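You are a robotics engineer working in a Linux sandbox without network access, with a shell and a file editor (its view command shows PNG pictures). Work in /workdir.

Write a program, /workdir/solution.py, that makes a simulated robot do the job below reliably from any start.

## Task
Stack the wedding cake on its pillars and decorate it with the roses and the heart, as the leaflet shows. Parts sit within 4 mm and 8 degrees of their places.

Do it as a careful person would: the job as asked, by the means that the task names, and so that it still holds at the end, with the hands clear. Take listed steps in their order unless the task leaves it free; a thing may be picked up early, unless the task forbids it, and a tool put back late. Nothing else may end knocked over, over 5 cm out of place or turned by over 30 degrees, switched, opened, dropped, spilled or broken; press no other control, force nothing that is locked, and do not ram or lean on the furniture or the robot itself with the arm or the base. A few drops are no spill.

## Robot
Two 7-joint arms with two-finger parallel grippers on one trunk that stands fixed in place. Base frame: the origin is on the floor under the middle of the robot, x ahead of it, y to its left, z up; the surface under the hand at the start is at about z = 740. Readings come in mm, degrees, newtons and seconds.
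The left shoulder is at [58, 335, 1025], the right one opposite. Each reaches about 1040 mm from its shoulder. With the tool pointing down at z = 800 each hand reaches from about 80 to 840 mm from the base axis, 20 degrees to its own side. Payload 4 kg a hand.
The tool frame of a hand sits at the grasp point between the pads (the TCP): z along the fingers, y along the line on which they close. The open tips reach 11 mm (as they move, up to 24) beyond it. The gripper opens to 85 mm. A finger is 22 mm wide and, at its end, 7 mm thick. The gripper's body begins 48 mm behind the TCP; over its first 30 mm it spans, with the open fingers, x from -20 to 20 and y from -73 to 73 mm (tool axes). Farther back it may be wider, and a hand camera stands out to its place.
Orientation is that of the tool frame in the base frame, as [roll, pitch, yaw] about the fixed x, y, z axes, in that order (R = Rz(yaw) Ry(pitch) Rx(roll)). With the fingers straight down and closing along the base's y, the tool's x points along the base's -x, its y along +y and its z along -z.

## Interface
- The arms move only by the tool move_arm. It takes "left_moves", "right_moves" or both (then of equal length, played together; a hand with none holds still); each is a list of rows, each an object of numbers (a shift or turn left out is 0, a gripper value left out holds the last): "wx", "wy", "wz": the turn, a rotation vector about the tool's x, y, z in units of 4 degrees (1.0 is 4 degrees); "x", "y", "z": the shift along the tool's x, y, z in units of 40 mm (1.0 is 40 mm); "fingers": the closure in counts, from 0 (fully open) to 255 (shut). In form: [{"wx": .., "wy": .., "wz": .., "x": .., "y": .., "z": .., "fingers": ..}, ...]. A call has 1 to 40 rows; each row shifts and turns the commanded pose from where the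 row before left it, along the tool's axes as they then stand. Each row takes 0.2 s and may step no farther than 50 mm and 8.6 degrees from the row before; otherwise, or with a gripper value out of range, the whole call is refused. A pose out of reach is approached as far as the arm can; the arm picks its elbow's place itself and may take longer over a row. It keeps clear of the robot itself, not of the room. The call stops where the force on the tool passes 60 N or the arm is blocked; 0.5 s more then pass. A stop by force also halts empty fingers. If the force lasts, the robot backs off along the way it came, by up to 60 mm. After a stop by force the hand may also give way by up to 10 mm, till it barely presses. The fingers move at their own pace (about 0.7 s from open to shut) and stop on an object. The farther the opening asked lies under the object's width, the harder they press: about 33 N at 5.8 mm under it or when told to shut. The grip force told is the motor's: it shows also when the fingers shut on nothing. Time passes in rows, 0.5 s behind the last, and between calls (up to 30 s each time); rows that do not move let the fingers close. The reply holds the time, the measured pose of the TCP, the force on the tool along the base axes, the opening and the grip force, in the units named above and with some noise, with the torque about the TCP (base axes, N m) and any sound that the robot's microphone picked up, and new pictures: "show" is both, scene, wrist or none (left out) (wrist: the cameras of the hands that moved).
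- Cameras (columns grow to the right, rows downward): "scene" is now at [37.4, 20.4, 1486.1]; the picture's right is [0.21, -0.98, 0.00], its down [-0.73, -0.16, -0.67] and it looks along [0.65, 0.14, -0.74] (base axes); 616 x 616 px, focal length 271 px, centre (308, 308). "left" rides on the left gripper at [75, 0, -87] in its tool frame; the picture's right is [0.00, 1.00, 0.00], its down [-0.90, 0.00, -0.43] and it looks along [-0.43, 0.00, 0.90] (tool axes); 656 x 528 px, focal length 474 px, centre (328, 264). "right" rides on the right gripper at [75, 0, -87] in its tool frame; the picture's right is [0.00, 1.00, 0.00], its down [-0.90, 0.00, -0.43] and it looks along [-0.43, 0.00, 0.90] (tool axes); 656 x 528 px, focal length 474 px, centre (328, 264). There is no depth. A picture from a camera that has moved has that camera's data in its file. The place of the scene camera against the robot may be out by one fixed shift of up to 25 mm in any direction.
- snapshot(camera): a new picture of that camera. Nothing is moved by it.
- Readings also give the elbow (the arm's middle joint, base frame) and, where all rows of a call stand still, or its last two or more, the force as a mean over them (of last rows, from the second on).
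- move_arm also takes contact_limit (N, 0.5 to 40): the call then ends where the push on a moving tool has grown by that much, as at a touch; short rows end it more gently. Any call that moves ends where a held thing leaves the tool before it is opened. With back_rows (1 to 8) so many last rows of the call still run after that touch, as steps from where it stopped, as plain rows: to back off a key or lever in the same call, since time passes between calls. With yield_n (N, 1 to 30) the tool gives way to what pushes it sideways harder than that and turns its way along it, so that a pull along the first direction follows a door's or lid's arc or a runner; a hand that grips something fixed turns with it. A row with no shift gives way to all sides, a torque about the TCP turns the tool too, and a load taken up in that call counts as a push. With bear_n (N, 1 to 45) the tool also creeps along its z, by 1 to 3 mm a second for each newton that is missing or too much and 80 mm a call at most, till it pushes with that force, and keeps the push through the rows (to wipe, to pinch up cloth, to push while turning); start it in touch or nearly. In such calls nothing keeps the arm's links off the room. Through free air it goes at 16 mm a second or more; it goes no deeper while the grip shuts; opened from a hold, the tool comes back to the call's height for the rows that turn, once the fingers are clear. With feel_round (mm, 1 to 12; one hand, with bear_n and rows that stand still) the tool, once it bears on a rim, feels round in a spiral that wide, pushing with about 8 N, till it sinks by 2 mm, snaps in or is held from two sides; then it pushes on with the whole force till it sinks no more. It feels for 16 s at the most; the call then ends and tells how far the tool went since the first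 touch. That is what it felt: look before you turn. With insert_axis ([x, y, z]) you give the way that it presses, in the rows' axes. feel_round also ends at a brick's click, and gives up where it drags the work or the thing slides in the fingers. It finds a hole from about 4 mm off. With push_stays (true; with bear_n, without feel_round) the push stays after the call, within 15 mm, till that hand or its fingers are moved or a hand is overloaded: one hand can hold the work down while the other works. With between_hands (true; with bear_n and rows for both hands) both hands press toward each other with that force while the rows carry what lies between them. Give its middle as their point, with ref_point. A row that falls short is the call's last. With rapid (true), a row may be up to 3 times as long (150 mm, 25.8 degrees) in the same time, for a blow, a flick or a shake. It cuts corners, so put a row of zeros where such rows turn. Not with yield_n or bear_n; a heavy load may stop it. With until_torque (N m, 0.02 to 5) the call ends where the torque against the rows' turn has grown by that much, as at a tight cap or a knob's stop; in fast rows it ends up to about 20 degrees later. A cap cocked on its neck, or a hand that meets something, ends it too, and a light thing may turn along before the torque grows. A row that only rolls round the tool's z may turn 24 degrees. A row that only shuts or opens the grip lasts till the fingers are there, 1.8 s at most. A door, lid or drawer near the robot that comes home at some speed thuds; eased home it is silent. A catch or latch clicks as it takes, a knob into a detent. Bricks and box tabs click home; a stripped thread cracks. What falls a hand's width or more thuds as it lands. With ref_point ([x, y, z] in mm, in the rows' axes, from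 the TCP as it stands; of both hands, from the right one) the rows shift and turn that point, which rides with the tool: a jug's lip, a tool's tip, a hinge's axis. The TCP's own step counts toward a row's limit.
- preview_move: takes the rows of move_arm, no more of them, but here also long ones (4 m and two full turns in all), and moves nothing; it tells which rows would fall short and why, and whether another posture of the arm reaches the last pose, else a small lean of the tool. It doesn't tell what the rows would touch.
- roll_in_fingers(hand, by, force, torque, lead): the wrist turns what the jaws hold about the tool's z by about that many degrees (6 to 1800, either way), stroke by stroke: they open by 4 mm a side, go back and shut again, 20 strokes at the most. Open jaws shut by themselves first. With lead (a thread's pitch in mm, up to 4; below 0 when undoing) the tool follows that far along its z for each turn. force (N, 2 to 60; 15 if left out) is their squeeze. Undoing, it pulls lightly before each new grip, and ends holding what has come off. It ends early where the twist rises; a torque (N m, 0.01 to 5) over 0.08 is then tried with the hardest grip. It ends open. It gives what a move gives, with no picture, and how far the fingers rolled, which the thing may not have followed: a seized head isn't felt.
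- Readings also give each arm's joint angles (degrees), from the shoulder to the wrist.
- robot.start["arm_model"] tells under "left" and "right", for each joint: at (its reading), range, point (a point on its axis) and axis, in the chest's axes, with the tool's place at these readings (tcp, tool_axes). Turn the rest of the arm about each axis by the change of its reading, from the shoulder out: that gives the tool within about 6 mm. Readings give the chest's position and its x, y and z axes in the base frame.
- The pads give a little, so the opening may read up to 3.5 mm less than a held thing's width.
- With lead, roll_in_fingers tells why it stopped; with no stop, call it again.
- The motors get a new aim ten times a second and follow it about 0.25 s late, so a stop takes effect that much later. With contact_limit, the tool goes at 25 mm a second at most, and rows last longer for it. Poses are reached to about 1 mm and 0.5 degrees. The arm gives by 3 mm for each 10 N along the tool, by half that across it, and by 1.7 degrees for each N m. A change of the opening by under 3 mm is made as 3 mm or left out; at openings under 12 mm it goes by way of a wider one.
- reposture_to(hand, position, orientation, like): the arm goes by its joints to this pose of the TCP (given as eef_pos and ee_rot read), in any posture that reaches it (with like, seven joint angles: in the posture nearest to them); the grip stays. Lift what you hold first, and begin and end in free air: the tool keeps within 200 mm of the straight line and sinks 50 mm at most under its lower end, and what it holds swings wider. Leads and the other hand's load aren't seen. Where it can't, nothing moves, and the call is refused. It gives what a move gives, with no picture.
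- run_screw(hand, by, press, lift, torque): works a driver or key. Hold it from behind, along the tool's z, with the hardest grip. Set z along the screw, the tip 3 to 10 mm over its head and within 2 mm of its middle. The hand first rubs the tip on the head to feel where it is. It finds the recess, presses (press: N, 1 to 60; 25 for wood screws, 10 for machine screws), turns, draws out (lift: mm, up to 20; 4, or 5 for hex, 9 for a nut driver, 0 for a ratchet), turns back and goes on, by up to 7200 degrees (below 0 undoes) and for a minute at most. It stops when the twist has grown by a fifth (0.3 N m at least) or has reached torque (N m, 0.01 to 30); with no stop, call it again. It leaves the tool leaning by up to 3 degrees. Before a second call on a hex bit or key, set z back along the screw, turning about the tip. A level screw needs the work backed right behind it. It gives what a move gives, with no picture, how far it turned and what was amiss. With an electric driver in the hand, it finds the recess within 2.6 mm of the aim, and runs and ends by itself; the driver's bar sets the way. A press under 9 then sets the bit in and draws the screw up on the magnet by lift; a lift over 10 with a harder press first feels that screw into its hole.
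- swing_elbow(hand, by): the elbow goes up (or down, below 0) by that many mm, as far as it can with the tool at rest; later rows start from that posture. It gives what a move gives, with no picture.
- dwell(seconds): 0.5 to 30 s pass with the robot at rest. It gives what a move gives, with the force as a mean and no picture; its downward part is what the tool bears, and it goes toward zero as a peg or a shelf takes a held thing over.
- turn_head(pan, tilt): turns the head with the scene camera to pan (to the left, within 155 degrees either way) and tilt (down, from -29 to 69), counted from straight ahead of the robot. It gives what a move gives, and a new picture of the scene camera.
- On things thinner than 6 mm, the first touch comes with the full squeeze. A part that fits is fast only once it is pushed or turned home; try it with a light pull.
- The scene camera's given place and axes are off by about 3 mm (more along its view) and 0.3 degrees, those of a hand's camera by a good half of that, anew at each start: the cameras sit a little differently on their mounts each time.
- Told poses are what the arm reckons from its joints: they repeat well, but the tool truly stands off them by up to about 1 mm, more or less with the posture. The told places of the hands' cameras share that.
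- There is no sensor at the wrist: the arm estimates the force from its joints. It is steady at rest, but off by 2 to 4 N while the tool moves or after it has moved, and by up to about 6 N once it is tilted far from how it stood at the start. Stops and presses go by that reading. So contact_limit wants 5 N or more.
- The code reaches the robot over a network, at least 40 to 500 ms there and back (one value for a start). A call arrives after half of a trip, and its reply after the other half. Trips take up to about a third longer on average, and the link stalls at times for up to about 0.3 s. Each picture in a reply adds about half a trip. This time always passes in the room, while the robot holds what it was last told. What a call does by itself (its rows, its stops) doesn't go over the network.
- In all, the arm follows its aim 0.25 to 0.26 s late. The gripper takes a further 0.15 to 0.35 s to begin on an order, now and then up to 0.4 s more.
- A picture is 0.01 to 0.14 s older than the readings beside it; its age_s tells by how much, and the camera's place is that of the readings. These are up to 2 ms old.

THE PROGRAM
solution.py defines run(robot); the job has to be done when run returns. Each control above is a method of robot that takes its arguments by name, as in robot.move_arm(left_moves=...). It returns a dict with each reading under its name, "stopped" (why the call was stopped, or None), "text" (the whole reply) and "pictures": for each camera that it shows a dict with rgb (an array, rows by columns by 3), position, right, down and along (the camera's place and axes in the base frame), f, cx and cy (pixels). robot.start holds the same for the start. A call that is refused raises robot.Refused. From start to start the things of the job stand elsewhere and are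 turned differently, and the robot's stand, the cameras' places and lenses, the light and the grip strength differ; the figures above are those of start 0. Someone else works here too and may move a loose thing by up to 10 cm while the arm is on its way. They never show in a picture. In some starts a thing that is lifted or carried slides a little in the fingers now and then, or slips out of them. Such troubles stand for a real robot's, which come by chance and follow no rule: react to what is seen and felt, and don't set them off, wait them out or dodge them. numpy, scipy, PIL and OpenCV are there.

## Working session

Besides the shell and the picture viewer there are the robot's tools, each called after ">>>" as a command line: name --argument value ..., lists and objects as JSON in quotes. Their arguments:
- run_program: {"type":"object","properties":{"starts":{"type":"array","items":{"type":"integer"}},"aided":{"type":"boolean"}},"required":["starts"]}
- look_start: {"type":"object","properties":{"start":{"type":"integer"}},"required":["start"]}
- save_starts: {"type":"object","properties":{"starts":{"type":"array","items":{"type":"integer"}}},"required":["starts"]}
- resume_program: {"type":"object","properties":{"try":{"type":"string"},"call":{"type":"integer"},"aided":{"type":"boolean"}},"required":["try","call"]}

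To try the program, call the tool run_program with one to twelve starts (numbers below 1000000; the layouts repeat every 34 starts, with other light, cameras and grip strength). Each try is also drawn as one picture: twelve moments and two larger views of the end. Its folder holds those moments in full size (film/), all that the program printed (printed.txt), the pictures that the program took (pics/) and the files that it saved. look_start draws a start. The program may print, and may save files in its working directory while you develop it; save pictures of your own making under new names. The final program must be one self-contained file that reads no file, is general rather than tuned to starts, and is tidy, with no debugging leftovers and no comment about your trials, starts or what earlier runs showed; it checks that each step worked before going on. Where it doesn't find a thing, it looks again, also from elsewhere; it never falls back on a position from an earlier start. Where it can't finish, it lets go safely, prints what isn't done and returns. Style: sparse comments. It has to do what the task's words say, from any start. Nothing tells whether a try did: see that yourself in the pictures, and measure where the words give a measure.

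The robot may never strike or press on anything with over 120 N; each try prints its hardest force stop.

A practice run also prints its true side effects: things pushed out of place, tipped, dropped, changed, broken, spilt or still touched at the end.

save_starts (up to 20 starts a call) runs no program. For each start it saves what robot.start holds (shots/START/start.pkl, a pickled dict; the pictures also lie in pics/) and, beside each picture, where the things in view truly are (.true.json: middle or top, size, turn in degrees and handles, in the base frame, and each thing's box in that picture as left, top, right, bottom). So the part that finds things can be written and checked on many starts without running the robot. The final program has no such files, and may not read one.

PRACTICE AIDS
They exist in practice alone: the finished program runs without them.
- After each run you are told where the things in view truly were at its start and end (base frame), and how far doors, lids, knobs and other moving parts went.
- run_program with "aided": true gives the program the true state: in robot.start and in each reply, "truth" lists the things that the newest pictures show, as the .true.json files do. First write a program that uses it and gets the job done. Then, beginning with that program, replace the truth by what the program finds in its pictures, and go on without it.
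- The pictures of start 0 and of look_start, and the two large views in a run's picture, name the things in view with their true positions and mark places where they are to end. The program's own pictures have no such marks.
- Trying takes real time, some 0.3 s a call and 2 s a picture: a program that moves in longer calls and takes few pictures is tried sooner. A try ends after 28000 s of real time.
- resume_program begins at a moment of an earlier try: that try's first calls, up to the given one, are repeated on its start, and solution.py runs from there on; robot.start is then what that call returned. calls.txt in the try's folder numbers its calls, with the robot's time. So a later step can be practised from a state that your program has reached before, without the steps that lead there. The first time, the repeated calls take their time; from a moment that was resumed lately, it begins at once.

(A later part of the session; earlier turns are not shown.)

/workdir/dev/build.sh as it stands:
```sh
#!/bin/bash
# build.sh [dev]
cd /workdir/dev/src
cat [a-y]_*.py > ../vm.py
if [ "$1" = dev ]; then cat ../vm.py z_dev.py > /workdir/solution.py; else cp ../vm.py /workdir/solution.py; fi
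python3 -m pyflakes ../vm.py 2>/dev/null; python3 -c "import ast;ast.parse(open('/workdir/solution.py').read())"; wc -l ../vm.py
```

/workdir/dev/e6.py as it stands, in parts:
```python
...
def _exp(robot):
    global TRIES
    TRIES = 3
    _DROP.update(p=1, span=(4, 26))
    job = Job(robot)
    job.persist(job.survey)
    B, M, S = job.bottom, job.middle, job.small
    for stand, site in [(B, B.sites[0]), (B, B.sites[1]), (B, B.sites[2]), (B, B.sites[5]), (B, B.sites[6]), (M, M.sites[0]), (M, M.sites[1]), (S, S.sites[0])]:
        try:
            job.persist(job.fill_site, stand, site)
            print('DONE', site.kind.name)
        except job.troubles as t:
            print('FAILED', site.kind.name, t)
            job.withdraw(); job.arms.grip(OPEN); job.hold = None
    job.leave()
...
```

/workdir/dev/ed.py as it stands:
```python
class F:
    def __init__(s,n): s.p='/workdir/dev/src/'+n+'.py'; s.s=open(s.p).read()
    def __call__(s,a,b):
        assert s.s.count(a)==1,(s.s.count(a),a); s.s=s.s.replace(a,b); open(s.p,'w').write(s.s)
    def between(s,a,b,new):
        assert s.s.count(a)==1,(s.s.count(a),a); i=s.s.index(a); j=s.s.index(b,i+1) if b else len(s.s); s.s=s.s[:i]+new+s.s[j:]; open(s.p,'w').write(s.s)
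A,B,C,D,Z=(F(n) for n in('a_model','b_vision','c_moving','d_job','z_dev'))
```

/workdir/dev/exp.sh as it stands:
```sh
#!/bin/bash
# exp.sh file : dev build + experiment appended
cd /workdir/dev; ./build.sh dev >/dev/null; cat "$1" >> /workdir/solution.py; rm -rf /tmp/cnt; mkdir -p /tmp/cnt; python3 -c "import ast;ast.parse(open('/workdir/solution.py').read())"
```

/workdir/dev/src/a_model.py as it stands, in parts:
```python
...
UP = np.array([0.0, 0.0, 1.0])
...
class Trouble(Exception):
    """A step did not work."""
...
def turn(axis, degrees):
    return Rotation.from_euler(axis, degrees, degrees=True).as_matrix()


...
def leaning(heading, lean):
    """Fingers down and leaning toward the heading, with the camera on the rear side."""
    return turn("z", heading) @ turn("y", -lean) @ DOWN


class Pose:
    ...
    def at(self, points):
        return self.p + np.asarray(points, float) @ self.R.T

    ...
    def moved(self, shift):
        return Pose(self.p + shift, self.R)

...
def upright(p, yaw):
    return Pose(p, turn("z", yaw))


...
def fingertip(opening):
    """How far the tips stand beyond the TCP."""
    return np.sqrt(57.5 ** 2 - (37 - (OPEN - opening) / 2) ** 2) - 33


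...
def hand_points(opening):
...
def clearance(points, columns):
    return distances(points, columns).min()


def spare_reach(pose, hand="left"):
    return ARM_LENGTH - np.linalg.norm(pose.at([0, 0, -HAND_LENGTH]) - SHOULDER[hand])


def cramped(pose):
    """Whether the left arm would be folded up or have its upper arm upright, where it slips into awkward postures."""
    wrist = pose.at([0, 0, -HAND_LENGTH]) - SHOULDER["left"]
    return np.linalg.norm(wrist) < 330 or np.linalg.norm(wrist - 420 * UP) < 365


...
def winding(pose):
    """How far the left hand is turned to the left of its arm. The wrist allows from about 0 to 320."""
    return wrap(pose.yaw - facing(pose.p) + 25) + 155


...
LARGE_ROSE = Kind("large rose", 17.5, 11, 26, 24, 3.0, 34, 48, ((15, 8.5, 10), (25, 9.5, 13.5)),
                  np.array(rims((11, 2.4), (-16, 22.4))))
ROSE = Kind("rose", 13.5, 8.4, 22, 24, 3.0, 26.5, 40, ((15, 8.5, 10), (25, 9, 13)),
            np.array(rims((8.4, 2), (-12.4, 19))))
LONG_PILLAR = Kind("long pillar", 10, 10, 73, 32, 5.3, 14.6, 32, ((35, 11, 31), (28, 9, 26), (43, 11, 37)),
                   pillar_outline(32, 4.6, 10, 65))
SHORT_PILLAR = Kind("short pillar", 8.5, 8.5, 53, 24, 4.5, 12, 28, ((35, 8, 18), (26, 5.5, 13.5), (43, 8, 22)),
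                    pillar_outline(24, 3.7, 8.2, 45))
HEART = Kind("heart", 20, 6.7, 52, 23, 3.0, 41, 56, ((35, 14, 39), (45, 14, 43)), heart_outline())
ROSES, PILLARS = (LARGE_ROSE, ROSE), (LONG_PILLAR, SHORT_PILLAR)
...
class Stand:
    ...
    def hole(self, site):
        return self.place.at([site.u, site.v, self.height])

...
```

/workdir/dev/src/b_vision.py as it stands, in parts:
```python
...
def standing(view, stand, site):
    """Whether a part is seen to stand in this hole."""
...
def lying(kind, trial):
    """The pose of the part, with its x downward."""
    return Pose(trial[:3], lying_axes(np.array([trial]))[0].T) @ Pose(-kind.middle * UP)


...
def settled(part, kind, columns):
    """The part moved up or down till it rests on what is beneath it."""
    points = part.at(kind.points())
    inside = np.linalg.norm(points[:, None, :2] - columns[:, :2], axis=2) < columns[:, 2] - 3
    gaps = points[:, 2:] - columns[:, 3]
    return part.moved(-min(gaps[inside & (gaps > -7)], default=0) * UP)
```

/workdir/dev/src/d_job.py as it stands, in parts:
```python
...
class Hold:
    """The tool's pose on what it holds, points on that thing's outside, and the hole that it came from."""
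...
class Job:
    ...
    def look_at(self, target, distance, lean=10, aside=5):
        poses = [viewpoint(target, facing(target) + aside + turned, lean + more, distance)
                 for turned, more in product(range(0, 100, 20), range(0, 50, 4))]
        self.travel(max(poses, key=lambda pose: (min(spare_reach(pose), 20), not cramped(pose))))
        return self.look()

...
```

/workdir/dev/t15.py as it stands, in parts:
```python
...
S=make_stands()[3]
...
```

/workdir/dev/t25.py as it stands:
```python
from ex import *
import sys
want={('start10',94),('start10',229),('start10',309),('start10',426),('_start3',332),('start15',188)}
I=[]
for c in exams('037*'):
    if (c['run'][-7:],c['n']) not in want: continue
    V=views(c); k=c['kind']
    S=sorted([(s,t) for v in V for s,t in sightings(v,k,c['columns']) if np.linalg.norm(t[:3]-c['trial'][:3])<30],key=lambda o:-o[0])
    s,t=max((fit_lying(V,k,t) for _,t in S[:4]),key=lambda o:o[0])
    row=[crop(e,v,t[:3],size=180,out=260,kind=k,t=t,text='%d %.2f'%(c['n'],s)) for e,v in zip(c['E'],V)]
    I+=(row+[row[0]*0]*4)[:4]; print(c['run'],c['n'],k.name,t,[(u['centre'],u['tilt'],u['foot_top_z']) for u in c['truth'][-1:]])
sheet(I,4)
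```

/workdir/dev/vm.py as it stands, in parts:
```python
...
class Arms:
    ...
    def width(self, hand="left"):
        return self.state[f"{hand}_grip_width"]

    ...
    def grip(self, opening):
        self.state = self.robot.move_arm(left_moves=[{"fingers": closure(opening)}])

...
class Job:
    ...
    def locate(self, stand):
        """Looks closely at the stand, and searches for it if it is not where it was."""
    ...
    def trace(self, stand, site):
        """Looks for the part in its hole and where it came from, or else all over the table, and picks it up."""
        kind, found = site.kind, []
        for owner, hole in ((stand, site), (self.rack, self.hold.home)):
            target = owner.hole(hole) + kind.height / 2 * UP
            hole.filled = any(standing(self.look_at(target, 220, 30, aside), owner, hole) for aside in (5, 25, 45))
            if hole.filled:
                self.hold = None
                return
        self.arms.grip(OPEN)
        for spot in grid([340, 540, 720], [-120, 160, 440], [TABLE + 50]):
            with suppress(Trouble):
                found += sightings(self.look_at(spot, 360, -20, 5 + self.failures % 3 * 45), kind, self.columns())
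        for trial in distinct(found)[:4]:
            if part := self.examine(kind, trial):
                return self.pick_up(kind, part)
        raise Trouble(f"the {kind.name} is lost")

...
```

```bash
cd /workdir/dev; python3 - <<'E'
from ed import *
A("(48, 66, 88, 145, 178)","(66, 88, 145, 178)")
E
./build.sh; sed -i "s/^want=.*/want={('_start3',261),('_start3',734),('_start2',220),('_start3',430)}/; s/exams('037\*')/exams('03[67]*')/; s/size=180/size=300/" t25.py; python3 t25.py
```

```text
1488 ../vm.py
/036_start2 220 short pillar [617.8  520.39 748.99 107.81  88.  ] [([617.0, 522.0, 748.0], 90, [737.0, 760.0])]
/037_start3 261 rose [616.12 246.19 830.31 246.77 172.06] []
/037_start3 430 rose [485.36 193.03 766.58 248.39  66.58] [([475.0, 195.0, 756.0], 48, [728.0, 785.0])]
/037_start3 734 short pillar [555.13  61.22 749.42 -10.81  85.95] [([570.0, 36.0, 748.0], 90, [737.0, 759.0])]
```

View /tmp/m.png

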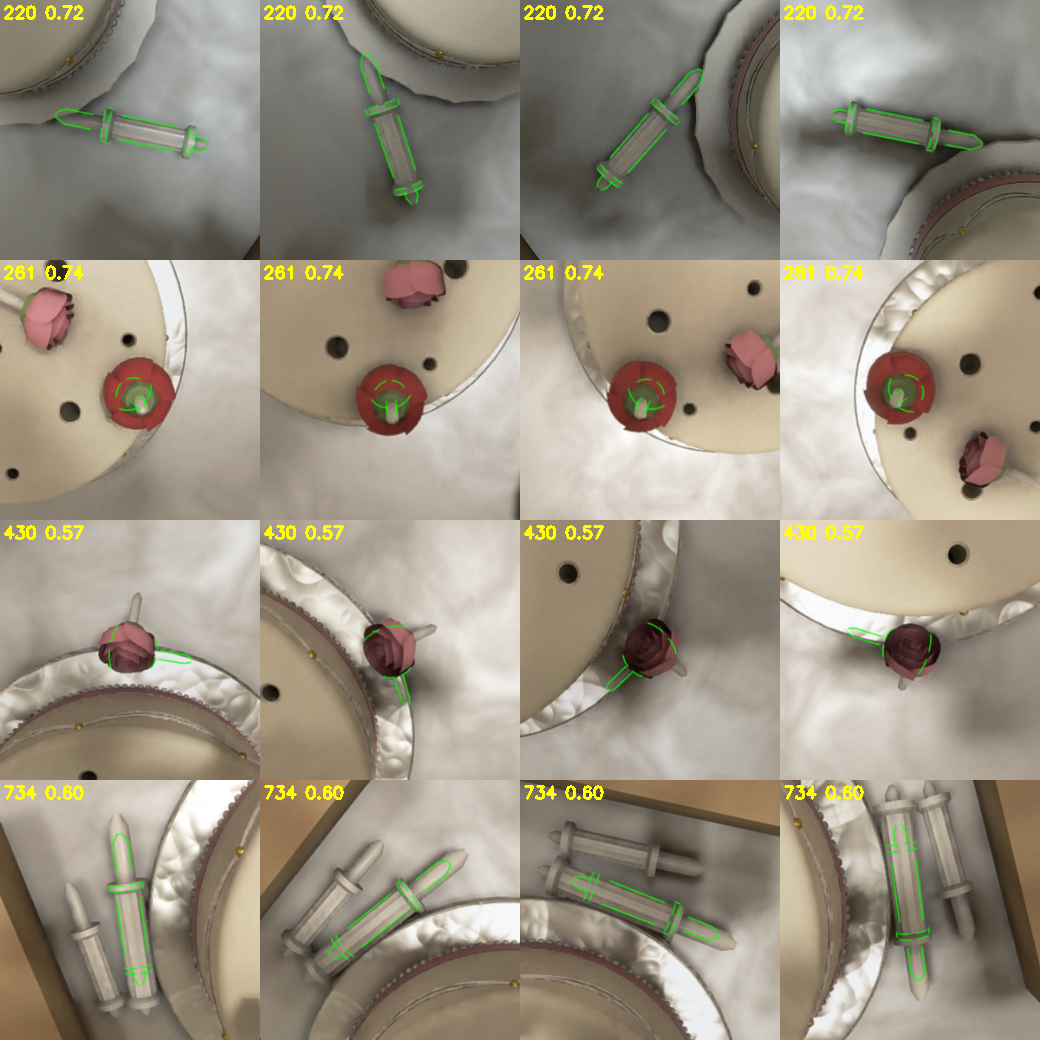

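```bash
cd /workdir/dev; python3 - <<'E'
from ed import *
A("        return (66, 88, 145, 178) if self in ROSES else (89,)","        return (48, 66, 88, 145, 178) if self in ROSES else (89,) if self in PILLARS else (95,)")
A('''    def points(self):
        head =''','''    def lying_grips(self):
        """Ways to take the part as it lies: the tool's pose on it, how deep it grips, and whether it is crosswise."""
        for lean, past, level in self.grips:
            for depth in np.arange(past, 0, -1.5):
                yield self.tool(lean, depth, level), depth, False
        levels = (12, self.height / 2, self.height - 18) if self in PILLARS else (self.middle,)
        for (lean, flip), level, depth in product(CROSSWISE, levels, (8, 6, 4.5, 3, 1.5)):
            tip = Pose([0, 0, level], leaning(0, lean) @ turn("z", flip))
            yield tip @ Pose((depth - fingertip(self.width)) * UP), depth, True

    def points(self):
        head =''')
A('''ROSES, PILLARS = (LARGE_ROSE, ROSE), (LONG_PILLAR, SHORT_PILLAR)
''','''ROSES, PILLARS = (LARGE_ROSE, ROSE), (LONG_PILLAR, SHORT_PILLAR)
CROSSWISE = ((65, 0), (90, 0), (90, 180), (115, 180), (150, 180))
''')
B('''    """The part moved up or down till it rests on what is beneath it."""''','''    """The part lowered till it rests on what is beneath it."""''')
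B("    return part.moved(-min(gaps[inside & (gaps > -7)], default=0) * UP)","    return part.moved(-max(0, min(gaps[inside & (gaps > -4)], default=0)) * UP)")
D.between("        if len(views) > 1 and score > 0.6:","        pose, tool, crosswise = self.choose",'''        if len(views) > 1 and score > 0.52:
            return settled(lying(kind, trial), kind, columns)

    def pick_up(self, kind, part):
        """Takes a part that lies, if there is room with a grip that serves to set it in, or else crosswise."""
        arms, columns, options = self.arms, self.columns(), []
        opening = kind.width + 10
        points = np.vstack([hand_points(opening), hand_points(kind.width)])
        for (tool, depth, crosswise), spin in product(kind.lying_grips(), [0] if kind is HEART else range(0, 360, 15)):
            pose = part @ upright([0, 0, 0], spin) @ tool
            if (pose.R[2, 2] < -0.4 and 5 < winding(pose) < 305 and not cramped(pose)
                    and spare_reach(pose.moved(70 * UP)) > 5 and clearance(pose.at(points), columns) > 1.2):
                room = clearance(pose.at(points), columns[:-1] - [0, 0, 0, 6])
                score = depth / 2 + min(room, 7) - 4 * crosswise - 12 * abs(pose.R[2, 1]) - pose.R[2, 2]
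                options.append((score, (pose, tool, crosswise)))
''')
D('''            hole.filled = any(standing(self.look_at(target, 220, 30, aside), owner, hole) for aside in (5, 25, 45))
''','''            views = (self.look_at(target, 220, 30, aside) for aside in (5, 25, 45))
            hole.filled = sum(standing(view, owner, hole) for view in views) > 1
''')
D('''        if abs(arms.width() - kind.width) > 3:
            arms.grip(kind.opening)
            raise Trouble(f"the fingers did not close on the {kind.name}")
        pose = arms.pose()
        self.hold, site.filled = Hold(tool, kind.points(), site), False
''','''        pose = arms.pose()
        self.hold, site.filled = Hold(tool, kind.points(), site), False
        if abs(arms.width() - kind.width) > 3:
            arms.grip(kind.opening)
            raise Trouble(f"the fingers did not close on the {kind.name}")
''')
E
./build.sh; sed -n 140,153p src/d_job.py >/dev/null; grep -n "def holding" -A3 src/d_job.py
```

```text
1494 ../vm.py
205:    def holding(self, kind):
206-        return -4 < self.arms.width() - kind.width < 7
207-
208-    def look_at_held(self):
```

```bash
cd /workdir/dev; python3 - <<'E'
from ed import *
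D('''            target = owner.hole(hole) + kind.height / 2 * UP
''','''            self.locate(owner)
            target = owner.hole(hole) + kind.height / 2 * UP
''')
s=open('e6.py').read()
s=s.replace("[(B, B.sites[0]), (B, B.sites[1]), (B, B.sites[2]), (B, B.sites[5]), (B, B.sites[6]), (M, M.sites[0]), (M, M.sites[1]), (S, S.sites[0])]","[(S, S.sites[0]), (B, B.sites[1]), (B, B.sites[0]), (B, B.sites[5]), (M, M.sites[0])]")
open('e6.py','w').write(s)
E
./exp.sh e6.py
```

```text
(no output)
```

>>> run_program --starts '[0,4,7,11,13,17]' --aided true

```text
start 0: the program ran to its end; ended at 1057 s after 737 calls; force stops 0; side effects: none; picture: runs/038_start0/film.png
truly, at the start (base frame, mm): bottom cake tier middle [667.0, 182.0, 781.0], turned -91.0 degrees; middle cake tier middle [586.0, 409.0, 773.0], turned -91.0 degrees; small cake tier middle [745.0, 425.0, 769.0], turned -95.0 degrees; long pillar middle [724.0, -12.0, 802.0], turned -93.0 degrees; short pillar middle [672.0, -10.0, 796.0], turned -93.0 degrees; sugar rose middle [568.0, -5.0, 781.0], turned -93.0 degrees; long pillar middle [722.0, -62.0, 802.0], turned -93.0 degrees; short pillar middle [670.0, -60.0, 796.0], turned -93.0 degrees; sugar rose middle [566.0, -55.0, 781.0], turned -93.0 degrees; long pillar middle [719.0, -112.0, 802.0], turned -93.0 degrees; short pillar middle [667.0, -110.0, 796.0], turned -93.0 degrees; sugar rose middle [563.0, -105.0, 781.0], turned -93.0 degrees; long pillar middle [717.0, -162.0, 802.0], turned -93.0 degrees; short pillar middle [665.0, -160.0, 796.0], turned -93.0 degrees; sugar rose middle [561.0, -155.0, 781.0], turned -93.0 degrees; large sugar rose middle [619.0, -33.0, 783.0], turned -93.0 degrees
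truly, at the end (base frame, mm): bottom cake tier middle [667.0, 182.0, 781.0], turned -91.0 degrees; middle cake tier middle [586.0, 409.0, 773.0], turned -91.0 degrees; small cake tier middle [745.0, 425.0, 769.0], turned -95.0 degrees; long pillar middle [704.0, 217.0, 843.0], turned -85.0 degrees; short pillar middle [585.0, 43.0, 749.0], turned 64.0 degrees; long pillar middle [722.0, -62.0, 802.0], turned -93.0 degrees; short pillar middle [670.0, -60.0, 796.0], turned -93.0 degrees; sugar rose middle [566.0, -55.0, 781.0], turned -93.0 degrees; long pillar middle [719.0, -112.0, 802.0], turned -93.0 degrees; short pillar middle [667.0, -110.0, 796.0], turned -93.0 degrees; sugar rose middle [563.0, -105.0, 781.0], turned -93.0 degrees; long pillar middle [717.0, -162.0, 802.0], turned -93.0 degrees; short pillar middle [665.0, -160.0, 796.0], turned -93.0 degrees; sugar rose middle [561.0, -155.0, 781.0], turned -93.0 degrees; large sugar rose middle [597.0, 184.0, 823.0], turned -76.0 degrees; heart topper middle [678.0, 332.0, 746.0], turned 102.0 degrees
Trying again: the left hand did not get there (the held thing left the tool).
Trying again: there is no room for the hand at the fallen heart.
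FAILED heart there is no room for the hand at the fallen heart
Trying again: the left hand did not get there (the held thing left the tool).
Trying again: there is no room for the hand at the fallen rose.
FAILED rose there is no room for the hand at the fallen rose
Trying again: the left hand did not get there (the held thing left the tool).
Trying again: there is no room for the hand at the fallen large rose.
FAILED large rose there is no room for the hand at the fallen large rose
DONE long pillar
Trying again: the left hand did not get there (the held thing left the tool).
Trying again: the short pillar is lost.
FAILED short pillar there is no room for the hand at the fallen short pillar
pick_up short pillar

start 4: the program ran to its end; ended at 874 s after 681 calls; force stops 0; side effects: none; picture: runs/038_start4/film.png
truly, at the start (base frame, mm): bottom cake tier middle [663.0, 198.0, 781.0], turned -85.0 degrees; middle cake tier middle [525.0, 434.0, 773.0], turned -92.0 degrees; small cake tier middle [706.0, 383.0, 769.0], turned -97.0 degrees; long pillar middle [636.0, -42.0, 802.0], turned -111.0 degrees; short pillar middle [587.0, -23.0, 796.0], turned -111.0 degrees; sugar rose middle [490.0, 14.0, 781.0], turned -111.0 degrees; long pillar middle [618.0, -89.0, 802.0], turned -111.0 degrees; short pillar middle [569.0, -70.0, 796.0], turned -111.0 degrees; sugar rose middle [472.0, -33.0, 781.0], turned -111.0 degrees; long pillar middle [600.0, -135.0, 802.0], turned -111.0 degrees; short pillar middle [551.0, -117.0, 796.0], turned -111.0 degrees; sugar rose middle [454.0, -80.0, 781.0], turned -111.0 degrees; long pillar middle [582.0, -182.0, 802.0], turned -111.0 degrees; short pillar middle [533.0, -163.0, 796.0], turned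 -111.0 degrees; sugar rose middle [436.0, -126.0, 781.0], turned -111.0 degrees; large sugar rose middle [530.0, -28.0, 783.0], turned -111.0 degrees
truly, at the end (base frame, mm): bottom cake tier middle [663.0, 198.0, 781.0], turned -85.0 degrees; middle cake tier middle [525.0, 433.0, 773.0], turned -92.0 degrees; small cake tier middle [706.0, 383.0, 769.0], turned -97.0 degrees; long pillar middle [665.0, -16.0, 750.0], turned -110.0 degrees; short pillar middle [546.0, 453.0, 821.0], turned -36.0 degrees; sugar rose middle [490.0, 14.0, 781.0], turned -111.0 degrees; long pillar middle [618.0, -89.0, 802.0], turned -111.0 degrees; short pillar middle [569.0, -70.0, 796.0], turned -111.0 degrees; sugar rose middle [472.0, -33.0, 781.0], turned -111.0 degrees; long pillar middle [600.0, -135.0, 802.0], turned -111.0 degrees; short pillar middle [551.0, -117.0, 796.0], turned -111.0 degrees; sugar rose middle [454.0, -80.0, 781.0], turned -111.0 degrees; long pillar middle [582.0, -182.0, 802.0], turned -111.0 degrees; short pillar middle [533.0, -163.0, 796.0], turned -111.0 degrees; sugar rose middle [732.0, 204.0, 821.0], turned 103.0 degrees; large sugar rose middle [662.0, 198.0, 823.0], turned -68.0 degrees
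Trying again: the left hand did not get there (the held thing left the tool).
Trying again: there is no room for the hand at the fallen heart.
FAILED heart there is no room for the hand at the fallen heart
Trying again: the left hand did not get there (the held thing left the tool).
DONE rose
Trying again: the left hand did not get there (the held thing left the tool).
DONE large rose
Trying again: the left hand did not get there (the held thing left the tool).
Trying again: the long pillar is lost.
FAILED long pillar the long pillar is lost
Trying again: the left hand did not get there (the held thing left the tool).
DONE short pillar
insert middle tier 21,21

start 7: the program ran to its end; ended at 468 s after 300 calls; force stops 0; side effects: none; picture: runs/038_start7/film.png
truly, at the start (base frame, mm): bottom cake tier middle [656.0, 177.0, 781.0], turned -85.0 degrees; middle cake tier middle [568.0, 445.0, 773.0], turned -107.0 degrees; small cake tier middle [719.0, 429.0, 769.0], turned -92.0 degrees; long pillar middle [701.0, -37.0, 802.0], turned -99.0 degrees; short pillar middle [649.0, -29.0, 796.0], turned -99.0 degrees; sugar rose middle [546.0, -13.0, 781.0], turned -99.0 degrees; long pillar middle [693.0, -87.0, 802.0], turned -99.0 degrees; short pillar middle [642.0, -79.0, 796.0], turned -99.0 degrees; sugar rose middle [539.0, -63.0, 781.0], turned -99.0 degrees; long pillar middle [685.0, -136.0, 802.0], turned -99.0 degrees; short pillar middle [634.0, -128.0, 796.0], turned -99.0 degrees; sugar rose middle [531.0, -112.0, 781.0], turned -99.0 degrees; long pillar middle [678.0, -185.0, 802.0], turned -99.0 degrees; short pillar middle [626.0, -177.0, 796.0], turned -99.0 degrees; sugar rose middle [524.0, -162.0, 781.0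], turned -99.0 degrees; large sugar rose middle [594.0, -46.0, 783.0], turned -99.0 degrees
truly, at the end (base frame, mm): bottom cake tier middle [656.0, 177.0, 781.0], turned -85.0 degrees; middle cake tier middle [568.0, 445.0, 773.0], turned -107.0 degrees; small cake tier middle [719.0, 429.0, 769.0], turned -92.0 degrees; long pillar middle [689.0, 216.0, 843.0], turned -65.0 degrees; short pillar middle [595.0, 459.0, 821.0], turned -53.0 degrees; sugar rose middle [726.0, 184.0, 821.0], turned -71.0 degrees; long pillar middle [693.0, -87.0, 802.0], turned -99.0 degrees; short pillar middle [642.0, -79.0, 796.0], turned -99.0 degrees; sugar rose middle [539.0, -63.0, 781.0], turned -99.0 degrees; long pillar middle [685.0, -136.0, 802.0], turned -99.0 degrees; short pillar middle [634.0, -128.0, 796.0], turned -99.0 degrees; sugar rose middle [531.0, -112.0, 781.0], turned -99.0 degrees; long pillar middle [678.0, -185.0, 802.0], turned -99.0 degrees; short pillar middle [626.0, -177.0, 796.0], turned -99.0 degrees; sugar rose middle [524.0, -162.0, 781.0], turned -99.0 degrees; large sugar rose middle [656.0, 178.0, 823.0], turned -80.0 degrees
Trying again: the left hand did not get there (the held thing left the tool).
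Trying again: there is no room for the hand at the fallen heart.
FAILED heart there is no room for the hand at the fallen heart
DONE rose
DONE large rose
DONE long pillar
DONE short pillar
insert middle tier 21,21

start 11: the program ran to its end; ended at 657 s after 529 calls; force stops 0; side effects: none; picture: runs/038_start11/film.png
truly, at the start (base frame, mm): bottom cake tier middle [603.0, 185.0, 781.0], turned -77.0 degrees; middle cake tier middle [541.0, 444.0, 773.0], turned -94.0 degrees; small cake tier middle [737.0, 420.0, 769.0], turned -88.0 degrees; long pillar middle [747.0, -50.0, 802.0], turned -103.0 degrees; short pillar middle [696.0, -38.0, 796.0], turned -103.0 degrees; sugar rose middle [595.0, -16.0, 781.0], turned -103.0 degrees; long pillar middle [736.0, -99.0, 802.0], turned -103.0 degrees; short pillar middle [685.0, -87.0, 796.0], turned -103.0 degrees; sugar rose middle [584.0, -65.0, 781.0], turned -103.0 degrees; long pillar middle [725.0, -147.0, 802.0], turned -103.0 degrees; short pillar middle [674.0, -136.0, 796.0], turned -103.0 degrees; sugar rose middle [573.0, -113.0, 781.0], turned -103.0 degrees; long pillar middle [714.0, -196.0, 802.0], turned -103.0 degrees; short pillar middle [663.0, -185.0, 796.0], turned -103.0 degrees; sugar rose middle [562.0, -162.0, 781.0], turned -103.0 degrees; large sugar rose middle [640.0, -52.0, 783.0], turned -103.0 degrees
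truly, at the end (base frame, mm): bottom cake tier middle [603.0, 185.0, 781.0], turned -77.0 degrees; middle cake tier middle [541.0, 444.0, 773.0], turned -94.0 degrees; small cake tier middle [738.0, 420.0, 769.0], turned -88.0 degrees; long pillar middle [631.0, 228.0, 843.0], turned -80.0 degrees; short pillar middle [679.0, 540.0, 749.0], turned -51.0 degrees; sugar rose middle [594.0, -14.0, 781.0], turned -104.0 degrees; long pillar middle [736.0, -99.0, 802.0], turned -103.0 degrees; short pillar middle [685.0, -87.0, 796.0], turned -103.0 degrees; sugar rose middle [582.0, -66.0, 782.0], turned -91.0 degrees; long pillar middle [725.0, -147.0, 802.0], turned -103.0 degrees; short pillar middle [674.0, -136.0, 796.0], turned -103.0 degrees; sugar rose middle [573.0, -113.0, 781.0], turned -103.0 degrees; long pillar middle [714.0, -196.0, 802.0], turned -103.0 degrees; short pillar middle [663.0, -185.0, 796.0], turned -103.0 degrees; sugar rose middle [671.0, 200.0, 821.0], turned -124.0 degrees; large sugar rose middle [602.0, -34.0, 794.0], turned -71.0 degrees
Trying again: the left hand did not get there (the held thing left the tool).
DONE heart
DONE rose
Trying again: the left hand did not get there (the held thing left the tool).
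Trying again: there is no room for the hand at the fallen large rose.
FAILED large rose there is no room for the hand at the fallen large rose
DONE long pillar
Trying again: the left hand did not get there (the held thing left the tool).
Trying again: it found no way there; nothing moved.
FAILED short pillar the hand met something on its way to the fallen short pillar
pick_up short pillar

start 13: the program ran to its end; ended at 1011 s after 830 calls; force stops 0; side effects: none; picture: runs/038_start13/film.png
truly, at the start (base frame, mm): bottom cake tier middle [587.0, 195.0, 781.0], turned -95.0 degrees; middle cake tier middle [540.0, 441.0, 773.0], turned -77.0 degrees; small cake tier middle [708.0, 383.0, 769.0], turned -105.0 degrees; long pillar middle [648.0, -13.0, 802.0], turned -71.0 degrees; short pillar middle [599.0, -30.0, 796.0], turned -71.0 degrees; sugar rose middle [501.0, -65.0, 781.0], turned -71.0 degrees; long pillar middle [665.0, -60.0, 802.0], turned -71.0 degrees; short pillar middle [616.0, -78.0, 796.0], turned -71.0 degrees; sugar rose middle [518.0, -112.0, 781.0], turned -71.0 degrees; long pillar middle [682.0, -107.0, 802.0], turned -71.0 degrees; short pillar middle [633.0, -125.0, 796.0], turned -71.0 degrees; sugar rose middle [534.0, -159.0, 781.0], turned -71.0 degrees; long pillar middle [698.0, -155.0, 802.0], turned -71.0 degrees; short pillar middle [649.0, -172.0, 796.0], turned -71.0 degrees; sugar rose middle [551.0, -207.0, 781.0], turned -71.0 degrees; large sugar rose middle [559.0, -71.0, 783.0], turned -71.0 degrees
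truly, at the end (base frame, mm): bottom cake tier middle [587.0, 195.0, 781.0], turned -95.0 degrees; middle cake tier middle [540.0, 441.0, 773.0], turned -77.0 degrees; small cake tier middle [708.0, 383.0, 769.0], turned -105.0 degrees; long pillar middle [625.0, 229.0, 843.0], turned -85.0 degrees; short pillar middle [551.0, 8.0, 749.0], turned -97.0 degrees; sugar rose middle [393.0, 263.0, 763.0], turned 30.0 degrees; long pillar middle [665.0, -60.0, 802.0], turned -71.0 degrees; short pillar middle [616.0, -78.0, 796.0], turned -71.0 degrees; sugar rose middle [518.0, -112.0, 781.0], turned -71.0 degrees; long pillar middle [682.0, -107.0, 802.0], turned -71.0 degrees; short pillar middle [633.0, -125.0, 796.0], turned -71.0 degrees; sugar rose middle [534.0, -159.0, 781.0], turned -71.0 degrees; long pillar middle [698.0, -155.0, 802.0], turned -71.0 degrees; short pillar middle [649.0, -172.0, 796.0], turned -71.0 degrees; sugar rose middle [551.0, -207.0, 781.0], turned -71.0 degrees; large sugar rose middle [587.0, 192.0, 847.0], turned -113.0 degrees
Trying again: there is no free way for the left hand.
Trying again: the heart has left the fingers.
FAILED heart there is no room for the hand at the fallen heart
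Trying again: the left hand did not get there (the held thing left the tool).
Trying again: the rose is not seen in its hole.
FAILED rose the rose has left the fingers
Trying again: the left hand did not get there (the held thing left the tool).
Trying again: the fingers did not close on the fallen large rose.
FAILED large rose the fingers did not close on the fallen large rose
DONE long pillar
Trying again: the left hand did not get there (the held thing left the tool).
Trying again: there is no room for the hand at the fallen short pillar.
FAILED short pillar there is no room for the hand at the fallen short pillar
pick_up short pillar

start 17: the program ran to its end; ended at 949 s after 740 calls; force stops 0; side effects: none; picture: runs/038_start17/film.png
truly, at the start (base frame, mm): bottom cake tier middle [649.0, 180.0, 781.0], turned -84.0 degrees; middle cake tier middle [544.0, 418.0, 773.0], turned -109.0 degrees; small cake tier middle [731.0, 432.0, 769.0], turned -80.0 degrees; long pillar middle [663.0, -1.0, 802.0], turned -85.0 degrees; short pillar middle [611.0, -6.0, 796.0], turned -85.0 degrees; sugar rose middle [508.0, -14.0, 781.0], turned -85.0 degrees; long pillar middle [667.0, -51.0, 802.0], turned -85.0 degrees; short pillar middle [615.0, -55.0, 796.0], turned -85.0 degrees; sugar rose middle [512.0, -64.0, 781.0], turned -85.0 degrees; long pillar middle [672.0, -101.0, 802.0], turned -85.0 degrees; short pillar middle [620.0, -105.0, 796.0], turned -85.0 degrees; sugar rose middle [516.0, -114.0, 781.0], turned -85.0 degrees; long pillar middle [676.0, -150.0, 802.0], turned -85.0 degrees; short pillar middle [624.0, -155.0, 796.0], turned -85.0 degrees; sugar rose middle [520.0, -164.0, 781.0], turned -85.0 degrees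; large sugar rose middle [561.0, -35.0, 783.0], turned -85.0 degrees
truly, at the end (base frame, mm): bottom cake tier middle [649.0, 180.0, 781.0], turned -84.0 degrees; middle cake tier middle [544.0, 418.0, 773.0], turned -109.0 degrees; small cake tier middle [731.0, 432.0, 769.0], turned -80.0 degrees; long pillar middle [682.0, 220.0, 843.0], turned 121.0 degrees; sugar rose middle [718.0, 188.0, 821.0], turned -59.0 degrees; long pillar middle [667.0, -51.0, 802.0], turned -85.0 degrees; short pillar middle [615.0, -55.0, 796.0], turned -85.0 degrees; sugar rose middle [512.0, -64.0, 781.0], turned -85.0 degrees; long pillar middle [672.0, -101.0, 802.0], turned -85.0 degrees; short pillar middle [620.0, -105.0, 796.0], turned -85.0 degrees; sugar rose middle [516.0, -114.0, 781.0], turned -85.0 degrees; long pillar middle [676.0, -150.0, 802.0], turned -85.0 degrees; short pillar middle [624.0, -155.0, 796.0], turned -85.0 degrees; sugar rose middle [520.0, -164.0, 781.0], turned -85.0 degrees; large sugar rose middle [650.0, 180.0, 823.0], turned -83.0 degrees; heart topper middle [635.0, 437.0, 748.0], turned -11.0 degrees
Trying again: the left hand did not get there (the held thing left the tool).
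Trying again: there is no room for the hand at the fallen heart.
FAILED heart there is no room for the hand at the fallen heart
DONE rose
Trying again: the left hand did not get there (the held thing left the tool).
DONE large rose
Trying again: the left hand did not get there (the held thing left the tool).
DONE long pillar
Trying again: the left hand did not get there (the held thing left the tool).
Trying again: the short pillar is lost.
FAILED short pillar the short pillar is lost
examine short pillar
```

```bash
cd /workdir/runs; for s in 0 4 7 11 13 17; do echo "--- $s"; grep -E "DROPPED|EXAMINED|PICKED|PRINT|STOP|REFIT|== lay" 038_start$s/dev.txt | grep -v "did not get there" | sed 's/np.float64//g' | cut -c1-250; done
```

```text
--- 0
[c41 t62] DROPPED heart [636.  330.3 928.5] 35.3 None
[c109 t144] EXAMINED heart [651 328 744 190  95] scores [0.63, 0.44, 0.44, 0.38] [679.  332.9 745.5] tilt 95 head -167 truth []
[c109 t144] PRINT Trying again: there is no room for the hand at the fallen heart.
[c180 t241] EXAMINED heart [652 328 744 190  95] scores [0.62, 0.44, 0.44, 0.4] [679.  332.8 745.7] tilt 94 head -167 truth []
[c180 t241] PRINT FAILED heart there is no room for the hand at the fallen heart
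[c208 t287] DROPPED rose [729.4 181.8 897.4] 20.4 None
[c270 t363] EXAMINED rose [824 179 753 165  66] scores [0.71, 0.71] [833.2 171.1 749.2] tilt 66 head 159 truth [([832.0, 171.0, 749.0], 69, -111.0)]
[c270 t363] PRINT Trying again: there is no room for the hand at the fallen rose.
[c335 t447] EXAMINED rose [822 175 753 160  66] scores [0.52, 0.69] [833.1 171.5 749.1] tilt 66 head 158 truth [([832.0, 171.0, 749.0], 69, -111.0)]
[c335 t447] PRINT FAILED rose there is no room for the hand at the fallen rose
[c363 t492] DROPPED large rose [659.2 184.4 895.2] 28.3 None
[c425 t568] EXAMINED large rose [817 169 757 180  66] scores [0.69, 0.53] [829.4 176.9 764.4] tilt 177 head -134 truth []
[c425 t568] PRINT Trying again: there is no room for the hand at the fallen large rose.
[c490 t653] EXAMINED large rose [819 176 757 160  66] scores [0.54, 0.6] [829.2 177.  764.3] tilt 176 head -157 truth []
[c490 t653] PRINT FAILED large rose there is no room for the hand at the fallen large rose
[c525 t715] PRINT DONE long pillar
[c542 t739] DROPPED short pillar [581.6 161.7 911.9] 5.2 None
[c610 t828] EXAMINED short pillar [ 667.4   78.8  752.5 -179.3   89. ] scores [0.39, 0.39, 0.45, 0.45] None truth []
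[c628 t866] EXAMINED short pillar [588.1 153.6 822.5 -65.2  89. ] scores [0.26, 0.31, 0.28, 0.33] None truth []
[c643 t896] EXAMINED short pillar [637.3  76.2 754.5 -11.7  89. ] scores [0.46, 0.39, 0.44, 0.42] None truth []
[c658 t928] EXAMINED short pillar [582.8 115.8 754.5 -51.5  89. ] scores [0.41, 0.33, 0.22, 0.32] None truth []
[c658 t928] PRINT Trying again: the short pillar is lost.
[c729 t1033] EXAMINED short pillar [583.5  43.2 748.5 -24.6  89. ] scores [0.63, 0.44, 0.63, 0.44] [585.9  43.6 748.8] tilt 89 head -25 truth [([585.0, 43.0, 749.0], 90, 64.0)]
[c729 t1033] PRINT FAILED short pillar there is no room for the hand at the fallen short pillar
[c737 t1056] PRINT pick_up short pillar 
--- 4
[c37 t47] DROPPED heart [ 458.4 -107.4  926.2] 35.6 None
[c105 t117] EXAMINED heart [395 -78 744 310  95] scores [0.3, 0.28, 0.28, 0.65] [375.3 -59.1 745.4] tilt 95 head -50 truth []
[c105 t117] PRINT Trying again: there is no room for the hand at the fallen heart.
[c176 t199] EXAMINED heart [392 -81 744 310  95] scores [0.64, 0.28, 0.64, 0.27] [375.7 -59.1 745.5] tilt 95 head -49 truth []
[c176 t199] PRINT FAILED heart there is no room for the hand at the fallen heart
[c197 t235] DROPPED rose [ 399.2 -134.6  906.2] 20.9 None
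[c265 t304] EXAMINED rose [ 362 -146  753    5   66] scores [0.95, 0.95, 0.95, 0.6] [ 347.4 -147.1  749.7] tilt 66 head 4 truth [([348.0, -147.0, 749.0], 69, 98.0)]
[c271 t322] PICKED crosswise False tool [-18.6   0.   30.1] w 25.9
[c284 t338] PRINT DONE rose
[c304 t359] DROPPED large rose [655.5 198.3 895.7] 28.1 None
[c320 t376] PRINT DONE large rose
[c333 t394] DROPPED long pillar [596.1 -24.3 928.9] 9.7 None
[c398 t462] EXAMINED long pillar [675.4 -18.2 750.  -20.1  89. ] scores [0.34, 0.48, 0.34, 0.48] None truth [([665.0, -16.0, 750.0], 90, -110.0)]
[c398 t462] EXAMINED long pillar [649.4 -10.4 750.  158.6  89. ] scores [] None truth [([665.0, -16.0, 750.0], 90, -110.0)]
[c413 t488] EXAMINED long pillar [ 455.8   -8.   792.  -111.7   89. ] scores [0.25, 0.24] None truth []
[c428 t513] EXAMINED long pillar [577.9 178.1 822.  -65.7  89. ] scores [0.16, 0.19, 0.17, 0.19] None truth []
[c428 t513] PRINT Trying again: the long pillar is lost.
[c496 t594] EXAMINED long pillar [674.4 -18.4 750.  -19.5  89. ] scores [0.33, 0.49, 0.33, 0.49] None truth [([665.0, -16.0, 750.0], 90, -110.0)]
[c511 t620] EXAMINED long pillar [528.8  27.4 792.  158.8  89. ] scores [0.14, 0.1] None truth []
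[c511 t620] EXAMINED long pillar [649.2 -11.5 750.  159.4  89. ] scores [] None truth [([665.0, -16.0, 750.0], 90, -110.0)]
[c523 t640] EXAMINED long pillar [597.1   2.9 782.  162.   89. ] scores [0.16, 0.13] None truth []
[c523 t640] PRINT FAILED long pillar the long pillar is lost
[c551 t685] DROPPED short pillar [532.9 447.1 880.4] 5.8 None
[c618 t753] EXAMINED short pillar [566.6 558.7 748.5 -80.3  89. ] scores [0.79, 0.79, 0.79, 0.79] [568.1 556.4 748.8] tilt 89 head -79 truth [([568.0, 556.0, 749.0], 90, -170.0)]
[c633 t791] PICKED crosswise True tool [-18.5   0.   35. ] w 16.9
[c633 t791] == lay_down short pillar
[c654 t824] EXAMINED short pillar [380.  450.  748.5 119.7  90. ] scores [0.62, 0.62, 0.62, 0.62] [373.1 447.1 748.8] tilt 89 head 118 truth [([373.0, 447.0, 749.0], 90, 28.0)]
[c663 t849] PICKED crosswise False tool [-15.1   0.   30.7] w 11.5
[c676 t868] PRINT DONE short pillar
[c680 t874] PRINT insert middle tier 21,21
--- 7
[c41 t65] DROPPED heart [564.2  31.7 927.3] 35.1 None
[c109 t159] EXAMINED heart [557 113 744 280  95] scores [0.6, 0.6, 0.59, 0.6] [553.8 140.4 748.6] tilt 93 head -79 truth []
[c109 t159] PRINT Trying again: there is no room for the hand at the fallen heart.
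[c180 t265] EXAMINED heart [557 111 744 280  95] scores [0.6, 0.6, 0.6, 0.6] [553.  140.8 746.4] tilt 91 head -78 truth []
[c180 t265] PRINT FAILED heart there is no room for the hand at the fallen heart
[c215 t326] PRINT DONE rose
[c242 t366] PRINT DONE large rose
[c269 t413] PRINT DONE long pillar
[c296 t460] PRINT DONE short pillar
[c300 t468] PRINT insert middle tier 21,21
--- 11
[c47 t61] DROPPED heart [610.8 150.5 928.1] 35.3 None
[c115 t131] EXAMINED heart [590 160 826 105  95] scores [0.59, 0.59, 0.59, 0.59] [595.5 133.3 827.5] tilt 94 head 106 truth []
[c121 t148] PICKED crosswise False tool [-21.7   0.   51.2] w 41.4
[c127 t156] REFIT heart [-2.3  0.   0.9] pitch [-0.  -1.2 -0. ]
[c137 t172] PRINT DONE heart
[c164 t207] PRINT DONE rose
[c177 t224] DROPPED large rose [605.3 -35.9 905.6] 28.5 None
[c245 t293] EXAMINED large rose [594 -41 799 225  66] scores [0.98, 0.98, 0.98, 0.98] [602.4 -35.  792.4] tilt 66 head -131 truth [([602.0, -34.0, 794.0], 64, -71.0)]
[c245 t293] PRINT Trying again: there is no room for the hand at the fallen large rose.
[c319 t379] EXAMINED large rose [595 -45 799 230  66] scores [0.99, 0.99, 0.99, 0.99] [602.2 -34.9 792. ] tilt 66 head -132 truth [([602.0, -34.0, 794.0], 64, -71.0)]
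[c319 t379] PRINT FAILED large rose there is no room for the hand at the fallen large rose
[c357 t442] PRINT DONE long pillar
[c377 t468] DROPPED short pillar [548.7 456.9 880.8] 4.9 None
[c449 t540] PRINT Trying again: it found no way there; nothing moved.
[c516 t627] EXAMINED short pillar [ 678.5  538.8  748.5 -140.7   89. ] scores [0.73, 0.73, 0.73, 0.73] [679.6 539.  748.7] tilt 89 head -141 truth [([679.0, 540.0, 749.0], 90, -51.0)]
[c519 t640] STOP stopped in row 8 (left hand): the force on the tool changed by as much as was asked; the commanded pose now li F [1.2, 0.9, -1.3] w 22.0
[c519 t640] PRINT FAILED short pillar the hand met something on its way to the fallen short pillar
[c527 t657] PRINT pick_up short pillar 
--- 13
[c41 t47] REFIT heart [ 1.4  0.  -1.8] pitch [ 0.   0.2 -0. ]
[c47 t47] PRINT Trying again: there is no free way for the left hand.
[c51 t58] DROPPED heart [ 468.   356.1 1111. ] 35.6 None
[c115 t118] EXAMINED heart [329 337 744 280  95] scores [0.67, 0.67] [323.8 363.8 745.5] tilt 95 head -80 truth []
[c121 t132] PICKED crosswise False tool [-19.9   0.   51.2] w 41.6
[c134 t160] STOP stopped in row 5 (left hand): the held thing left the tool; the commanded pose is now the measured one F [-0.2, 0.7, -0.5] w 34.4
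[c138 t163] PRINT Trying again: the heart has left the fingers.
[c200 t222] EXAMINED heart [816 290 744  75  95] scores [0.69, 0.43] [810.3 263.2 745.5] tilt 95 head 76 truth []
[c200 t222] PRINT FAILED heart there is no room for the hand at the fallen heart
[c225 t256] DROPPED rose [542.6 157.7 926.3] 20.3 None
[c293 t319] EXAMINED rose [518  89 753  65  48] scores [0.84, 0.84, 0.84, 0.84] [510.1  74.8 748.7] tilt 68 head 62 truth [([510.0, 74.0, 749.0], 69, -51.0)]
[c299 t336] PICKED crosswise True tool [-16.   0.  13.] w 26.5
[c299 t336] == lay_down rose
[c302 t343] STOP stopped in row 13 (left hand): the force on the tool changed by as much as was asked; the commanded pose now l F [1.1, 0.0, 1.3] w 26.5
[c323 t377] EXAMINED rose [380.  400.  753.5 111.4  90. ] scores [0.68, 0.68, 0.42] [385.1 388.  748.6] tilt 68 head 111 truth [([385.0, 387.0, 753.0], 88, 18.0)]
[c332 t398] PICKED crosswise False tool [-8.3  0.  30.3] w 25.9
[c341 t411] STOP stopped in row 4 (left hand): the force on the tool changed by as much as was asked; the commanded pose now li F [0.0, -0.2, 2.6] w 25.9
[c348 t421] STOP stopped in row 5 (left hand): the force on the tool changed by as much as was asked; the commanded pose now li F [-0.3, 0.8, 2.6] w 25.9
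[c352 t425] PRINT Trying again: the rose is not seen in its hole.
[c420 t490] EXAMINED rose [676 197 833  25  48] scores [0.9, 0.9, 0.75, 0.9] [663.8 192.9 829.8] tilt 88 head 18 truth [([662.0, 193.0, 835.0], 88, -72.0)]
[c426 t506] PICKED crosswise True tool [-19.5   0.   13. ] w 25.9
[c426 t506] == lay_down rose
[c450 t544] EXAMINED rose [380.  200.  753.5  77.3  90. ] scores [0.76, 0.76, 0.76, 0.76] [374.3 181.3 749. ] tilt 65 head 76 truth [([375.0, 181.0, 749.0], 69, -32.0)]
[c459 t566] STOP stopped in row 8 (left hand): the held thing left the tool; the commanded pose is now the measured one F [1.4, -1.3, -0.2] w 19.6
[c459 t566] PICKED crosswise False tool [-11.1   0.   30.1] w 19.6
[c462 t570] PRINT FAILED rose the rose has left the fingers
[c487 t602] DROPPED large rose [579.5 195.9 895.4] 27.5 None
[c555 t665] EXAMINED large rose [393 262 757  40 178] scores [1.0, 0.99, 1.01, 1.0] [393.3 263.  764.5] tilt 178 head 86 truth []
[c561 t679] PRINT Trying again: the fingers did not close on the fallen large rose.
[c632 t757] EXAMINED large rose [393 261 757  55 178] scores [0.98, 0.98, 0.98, 1.0] [393.2 263.  764.8] tilt 178 head 94 truth []
[c638 t774] PRINT FAILED large rose the fingers did not close on the fallen large rose
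[c657 t801] REFIT long pillar [ 2.   0.  -1.8] pitch [ 0.  -0.8 -0. ]
[c670 t819] PRINT DONE long pillar
[c683 t836] DROPPED short pillar [558.   -9.8 906.5] 5.6 None
[c751 t905] EXAMINED short pillar [549.6   7.  748.5 172.9  89. ] scores [0.65, 0.65, 0.46, 0.65] [550.3   8.7 747.9] tilt 89 head -7 truth [([551.0, 8.0, 749.0], 90, -97.0)]
[c751 t905] PRINT Trying again: there is no room for the hand at the fallen short pillar.
[c822 t990] EXAMINED short pillar [546.6   6.8 748.5  -7.4  89. ] scores [0.45, 0.64, 0.64, 0.45] [550.4   8.6 747.7] tilt 89 head -7 truth [([551.0, 8.0, 749.0], 90, -97.0)]
[c822 t990] PRINT FAILED short pillar there is no room for the hand at the fallen short pillar
[c830 t1011] PRINT pick_up short pillar 
--- 17
[c41 t50] DROPPED heart [630.5 440.4 928.3] 35.2 None
[c109 t113] EXAMINED heart [630 410 744 260  95] scores [0.64, 0.64, 0.64, 0.36] [634.2 436.4 746.9] tilt 89 head -98 truth []
[c109 t113] PRINT Trying again: there is no room for the hand at the fallen heart.
[c180 t188] EXAMINED heart [629 410 744 260  95] scores [0.65, 0.65, 0.64, 0.35] [634.3 436.5 746.9] tilt 89 head -98 truth []
[c180 t188] PRINT FAILED heart there is no room for the hand at the fallen heart
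[c215 t236] PRINT DONE rose
[c235 t256] DROPPED large rose [641.9 180.4 896. ] 27.5 None
[c303 t318] EXAMINED large rose [625 188 839   0  66] scores [0.78, 0.78, 0.78, 0.78] [612.2 186.5 833.7] tilt 63 head -4 truth [([611.0, 187.0, 834.0], 64, -89.0)]
[c309 t334] PICKED crosswise True tool [-13.9   0.    7. ] w 33.9
[c309 t334] == lay_down large rose
[c333 t376] EXAMINED large rose [380.  300.  757.5  93.8  90. ] scores [0.77, 0.77, 0.77] [373.7 287.2 756.8] tilt 88 head 94 truth [([374.0, 286.0, 757.0], 88, 3.0)]
[c342 t396] PICKED crosswise False tool [-10.3   0.   30. ] w 33.9
[c355 t413] PRINT DONE large rose
[c372 t435] DROPPED long pillar [586.6 180.3 953.2] 8.8 None
[c440 t503] EXAMINED long pillar [633.  223.3 832.   22.7  89. ] scores [0.69, 0.69, 0.69, 0.48] [625.4 219.4 832.2] tilt 89 head 22 truth [([625.0, 220.0, 830.0], 88, 112.0)]
[c446 t522] PICKED crosswise True tool [-16.5   0.   55. ] w 19.2
[c446 t522] == lay_down long pillar
[c470 t561] EXAMINED long pillar [380.  450.  750.  119.7  90. ] scores [0.53, 0.53, 0.53, 0.53] [382.1 445.3 750.4] tilt 89 head 120 truth [([382.0, 445.0, 750.0], 90, -151.0)]
[c479 t586] PICKED crosswise False tool [-15.2   0.   47.4] w 14.4
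[c492 t606] PRINT DONE long pillar
[c509 t628] DROPPED short pillar [471.7 394.3 917.3] 5.1 thud
[c577 t698] EXAMINED short pillar [566.  119.2 752.5 124.5  89. ] scores [0.39, 0.29, 0.33, 0.31] None truth []
[c586 t717] EXAMINED short pillar [ 716.6  172.3  830.5 -131.8   89. ] scores [0.35, 0.34, 0.28, 0.34] None truth []
[c601 t742] EXAMINED short pillar [550.  138.5 756.5 114.4  89. ] scores [0.36, 0.36, 0.36, 0.34] None truth []
[c616 t767] EXAMINED short pillar [ 636.3  284.1  752.5 -170.2   89. ] scores [0.26, 0.22, 0.25, 0.16] None truth []
[c616 t767] PRINT Trying again: the short pillar is lost.
[c687 t852] EXAMINED short pillar [609.3 105.  822.5 163.2  89. ] scores [0.27, 0.23, 0.28, 0.23] None truth []
[c702 t877] EXAMINED short pillar [606.9 394.9 760.5  63.3  89. ] scores [0.27, 0.28, 0.27, 0.22] None truth []
[c717 t902] EXAMINED short pillar [628.   76.7 760.5 166.5  89. ] scores [0.4, 0.45, 0.48, 0.41] None truth []
[c732 t928] EXAMINED short pillar [645.7 292.1 748.5  76.1  89. ] scores [0.32, 0.35, 0.32, 0.2] None truth []
[c732 t928] PRINT FAILED short pillar the short pillar is lost
[c740 t949] PRINT examine short pillar
```

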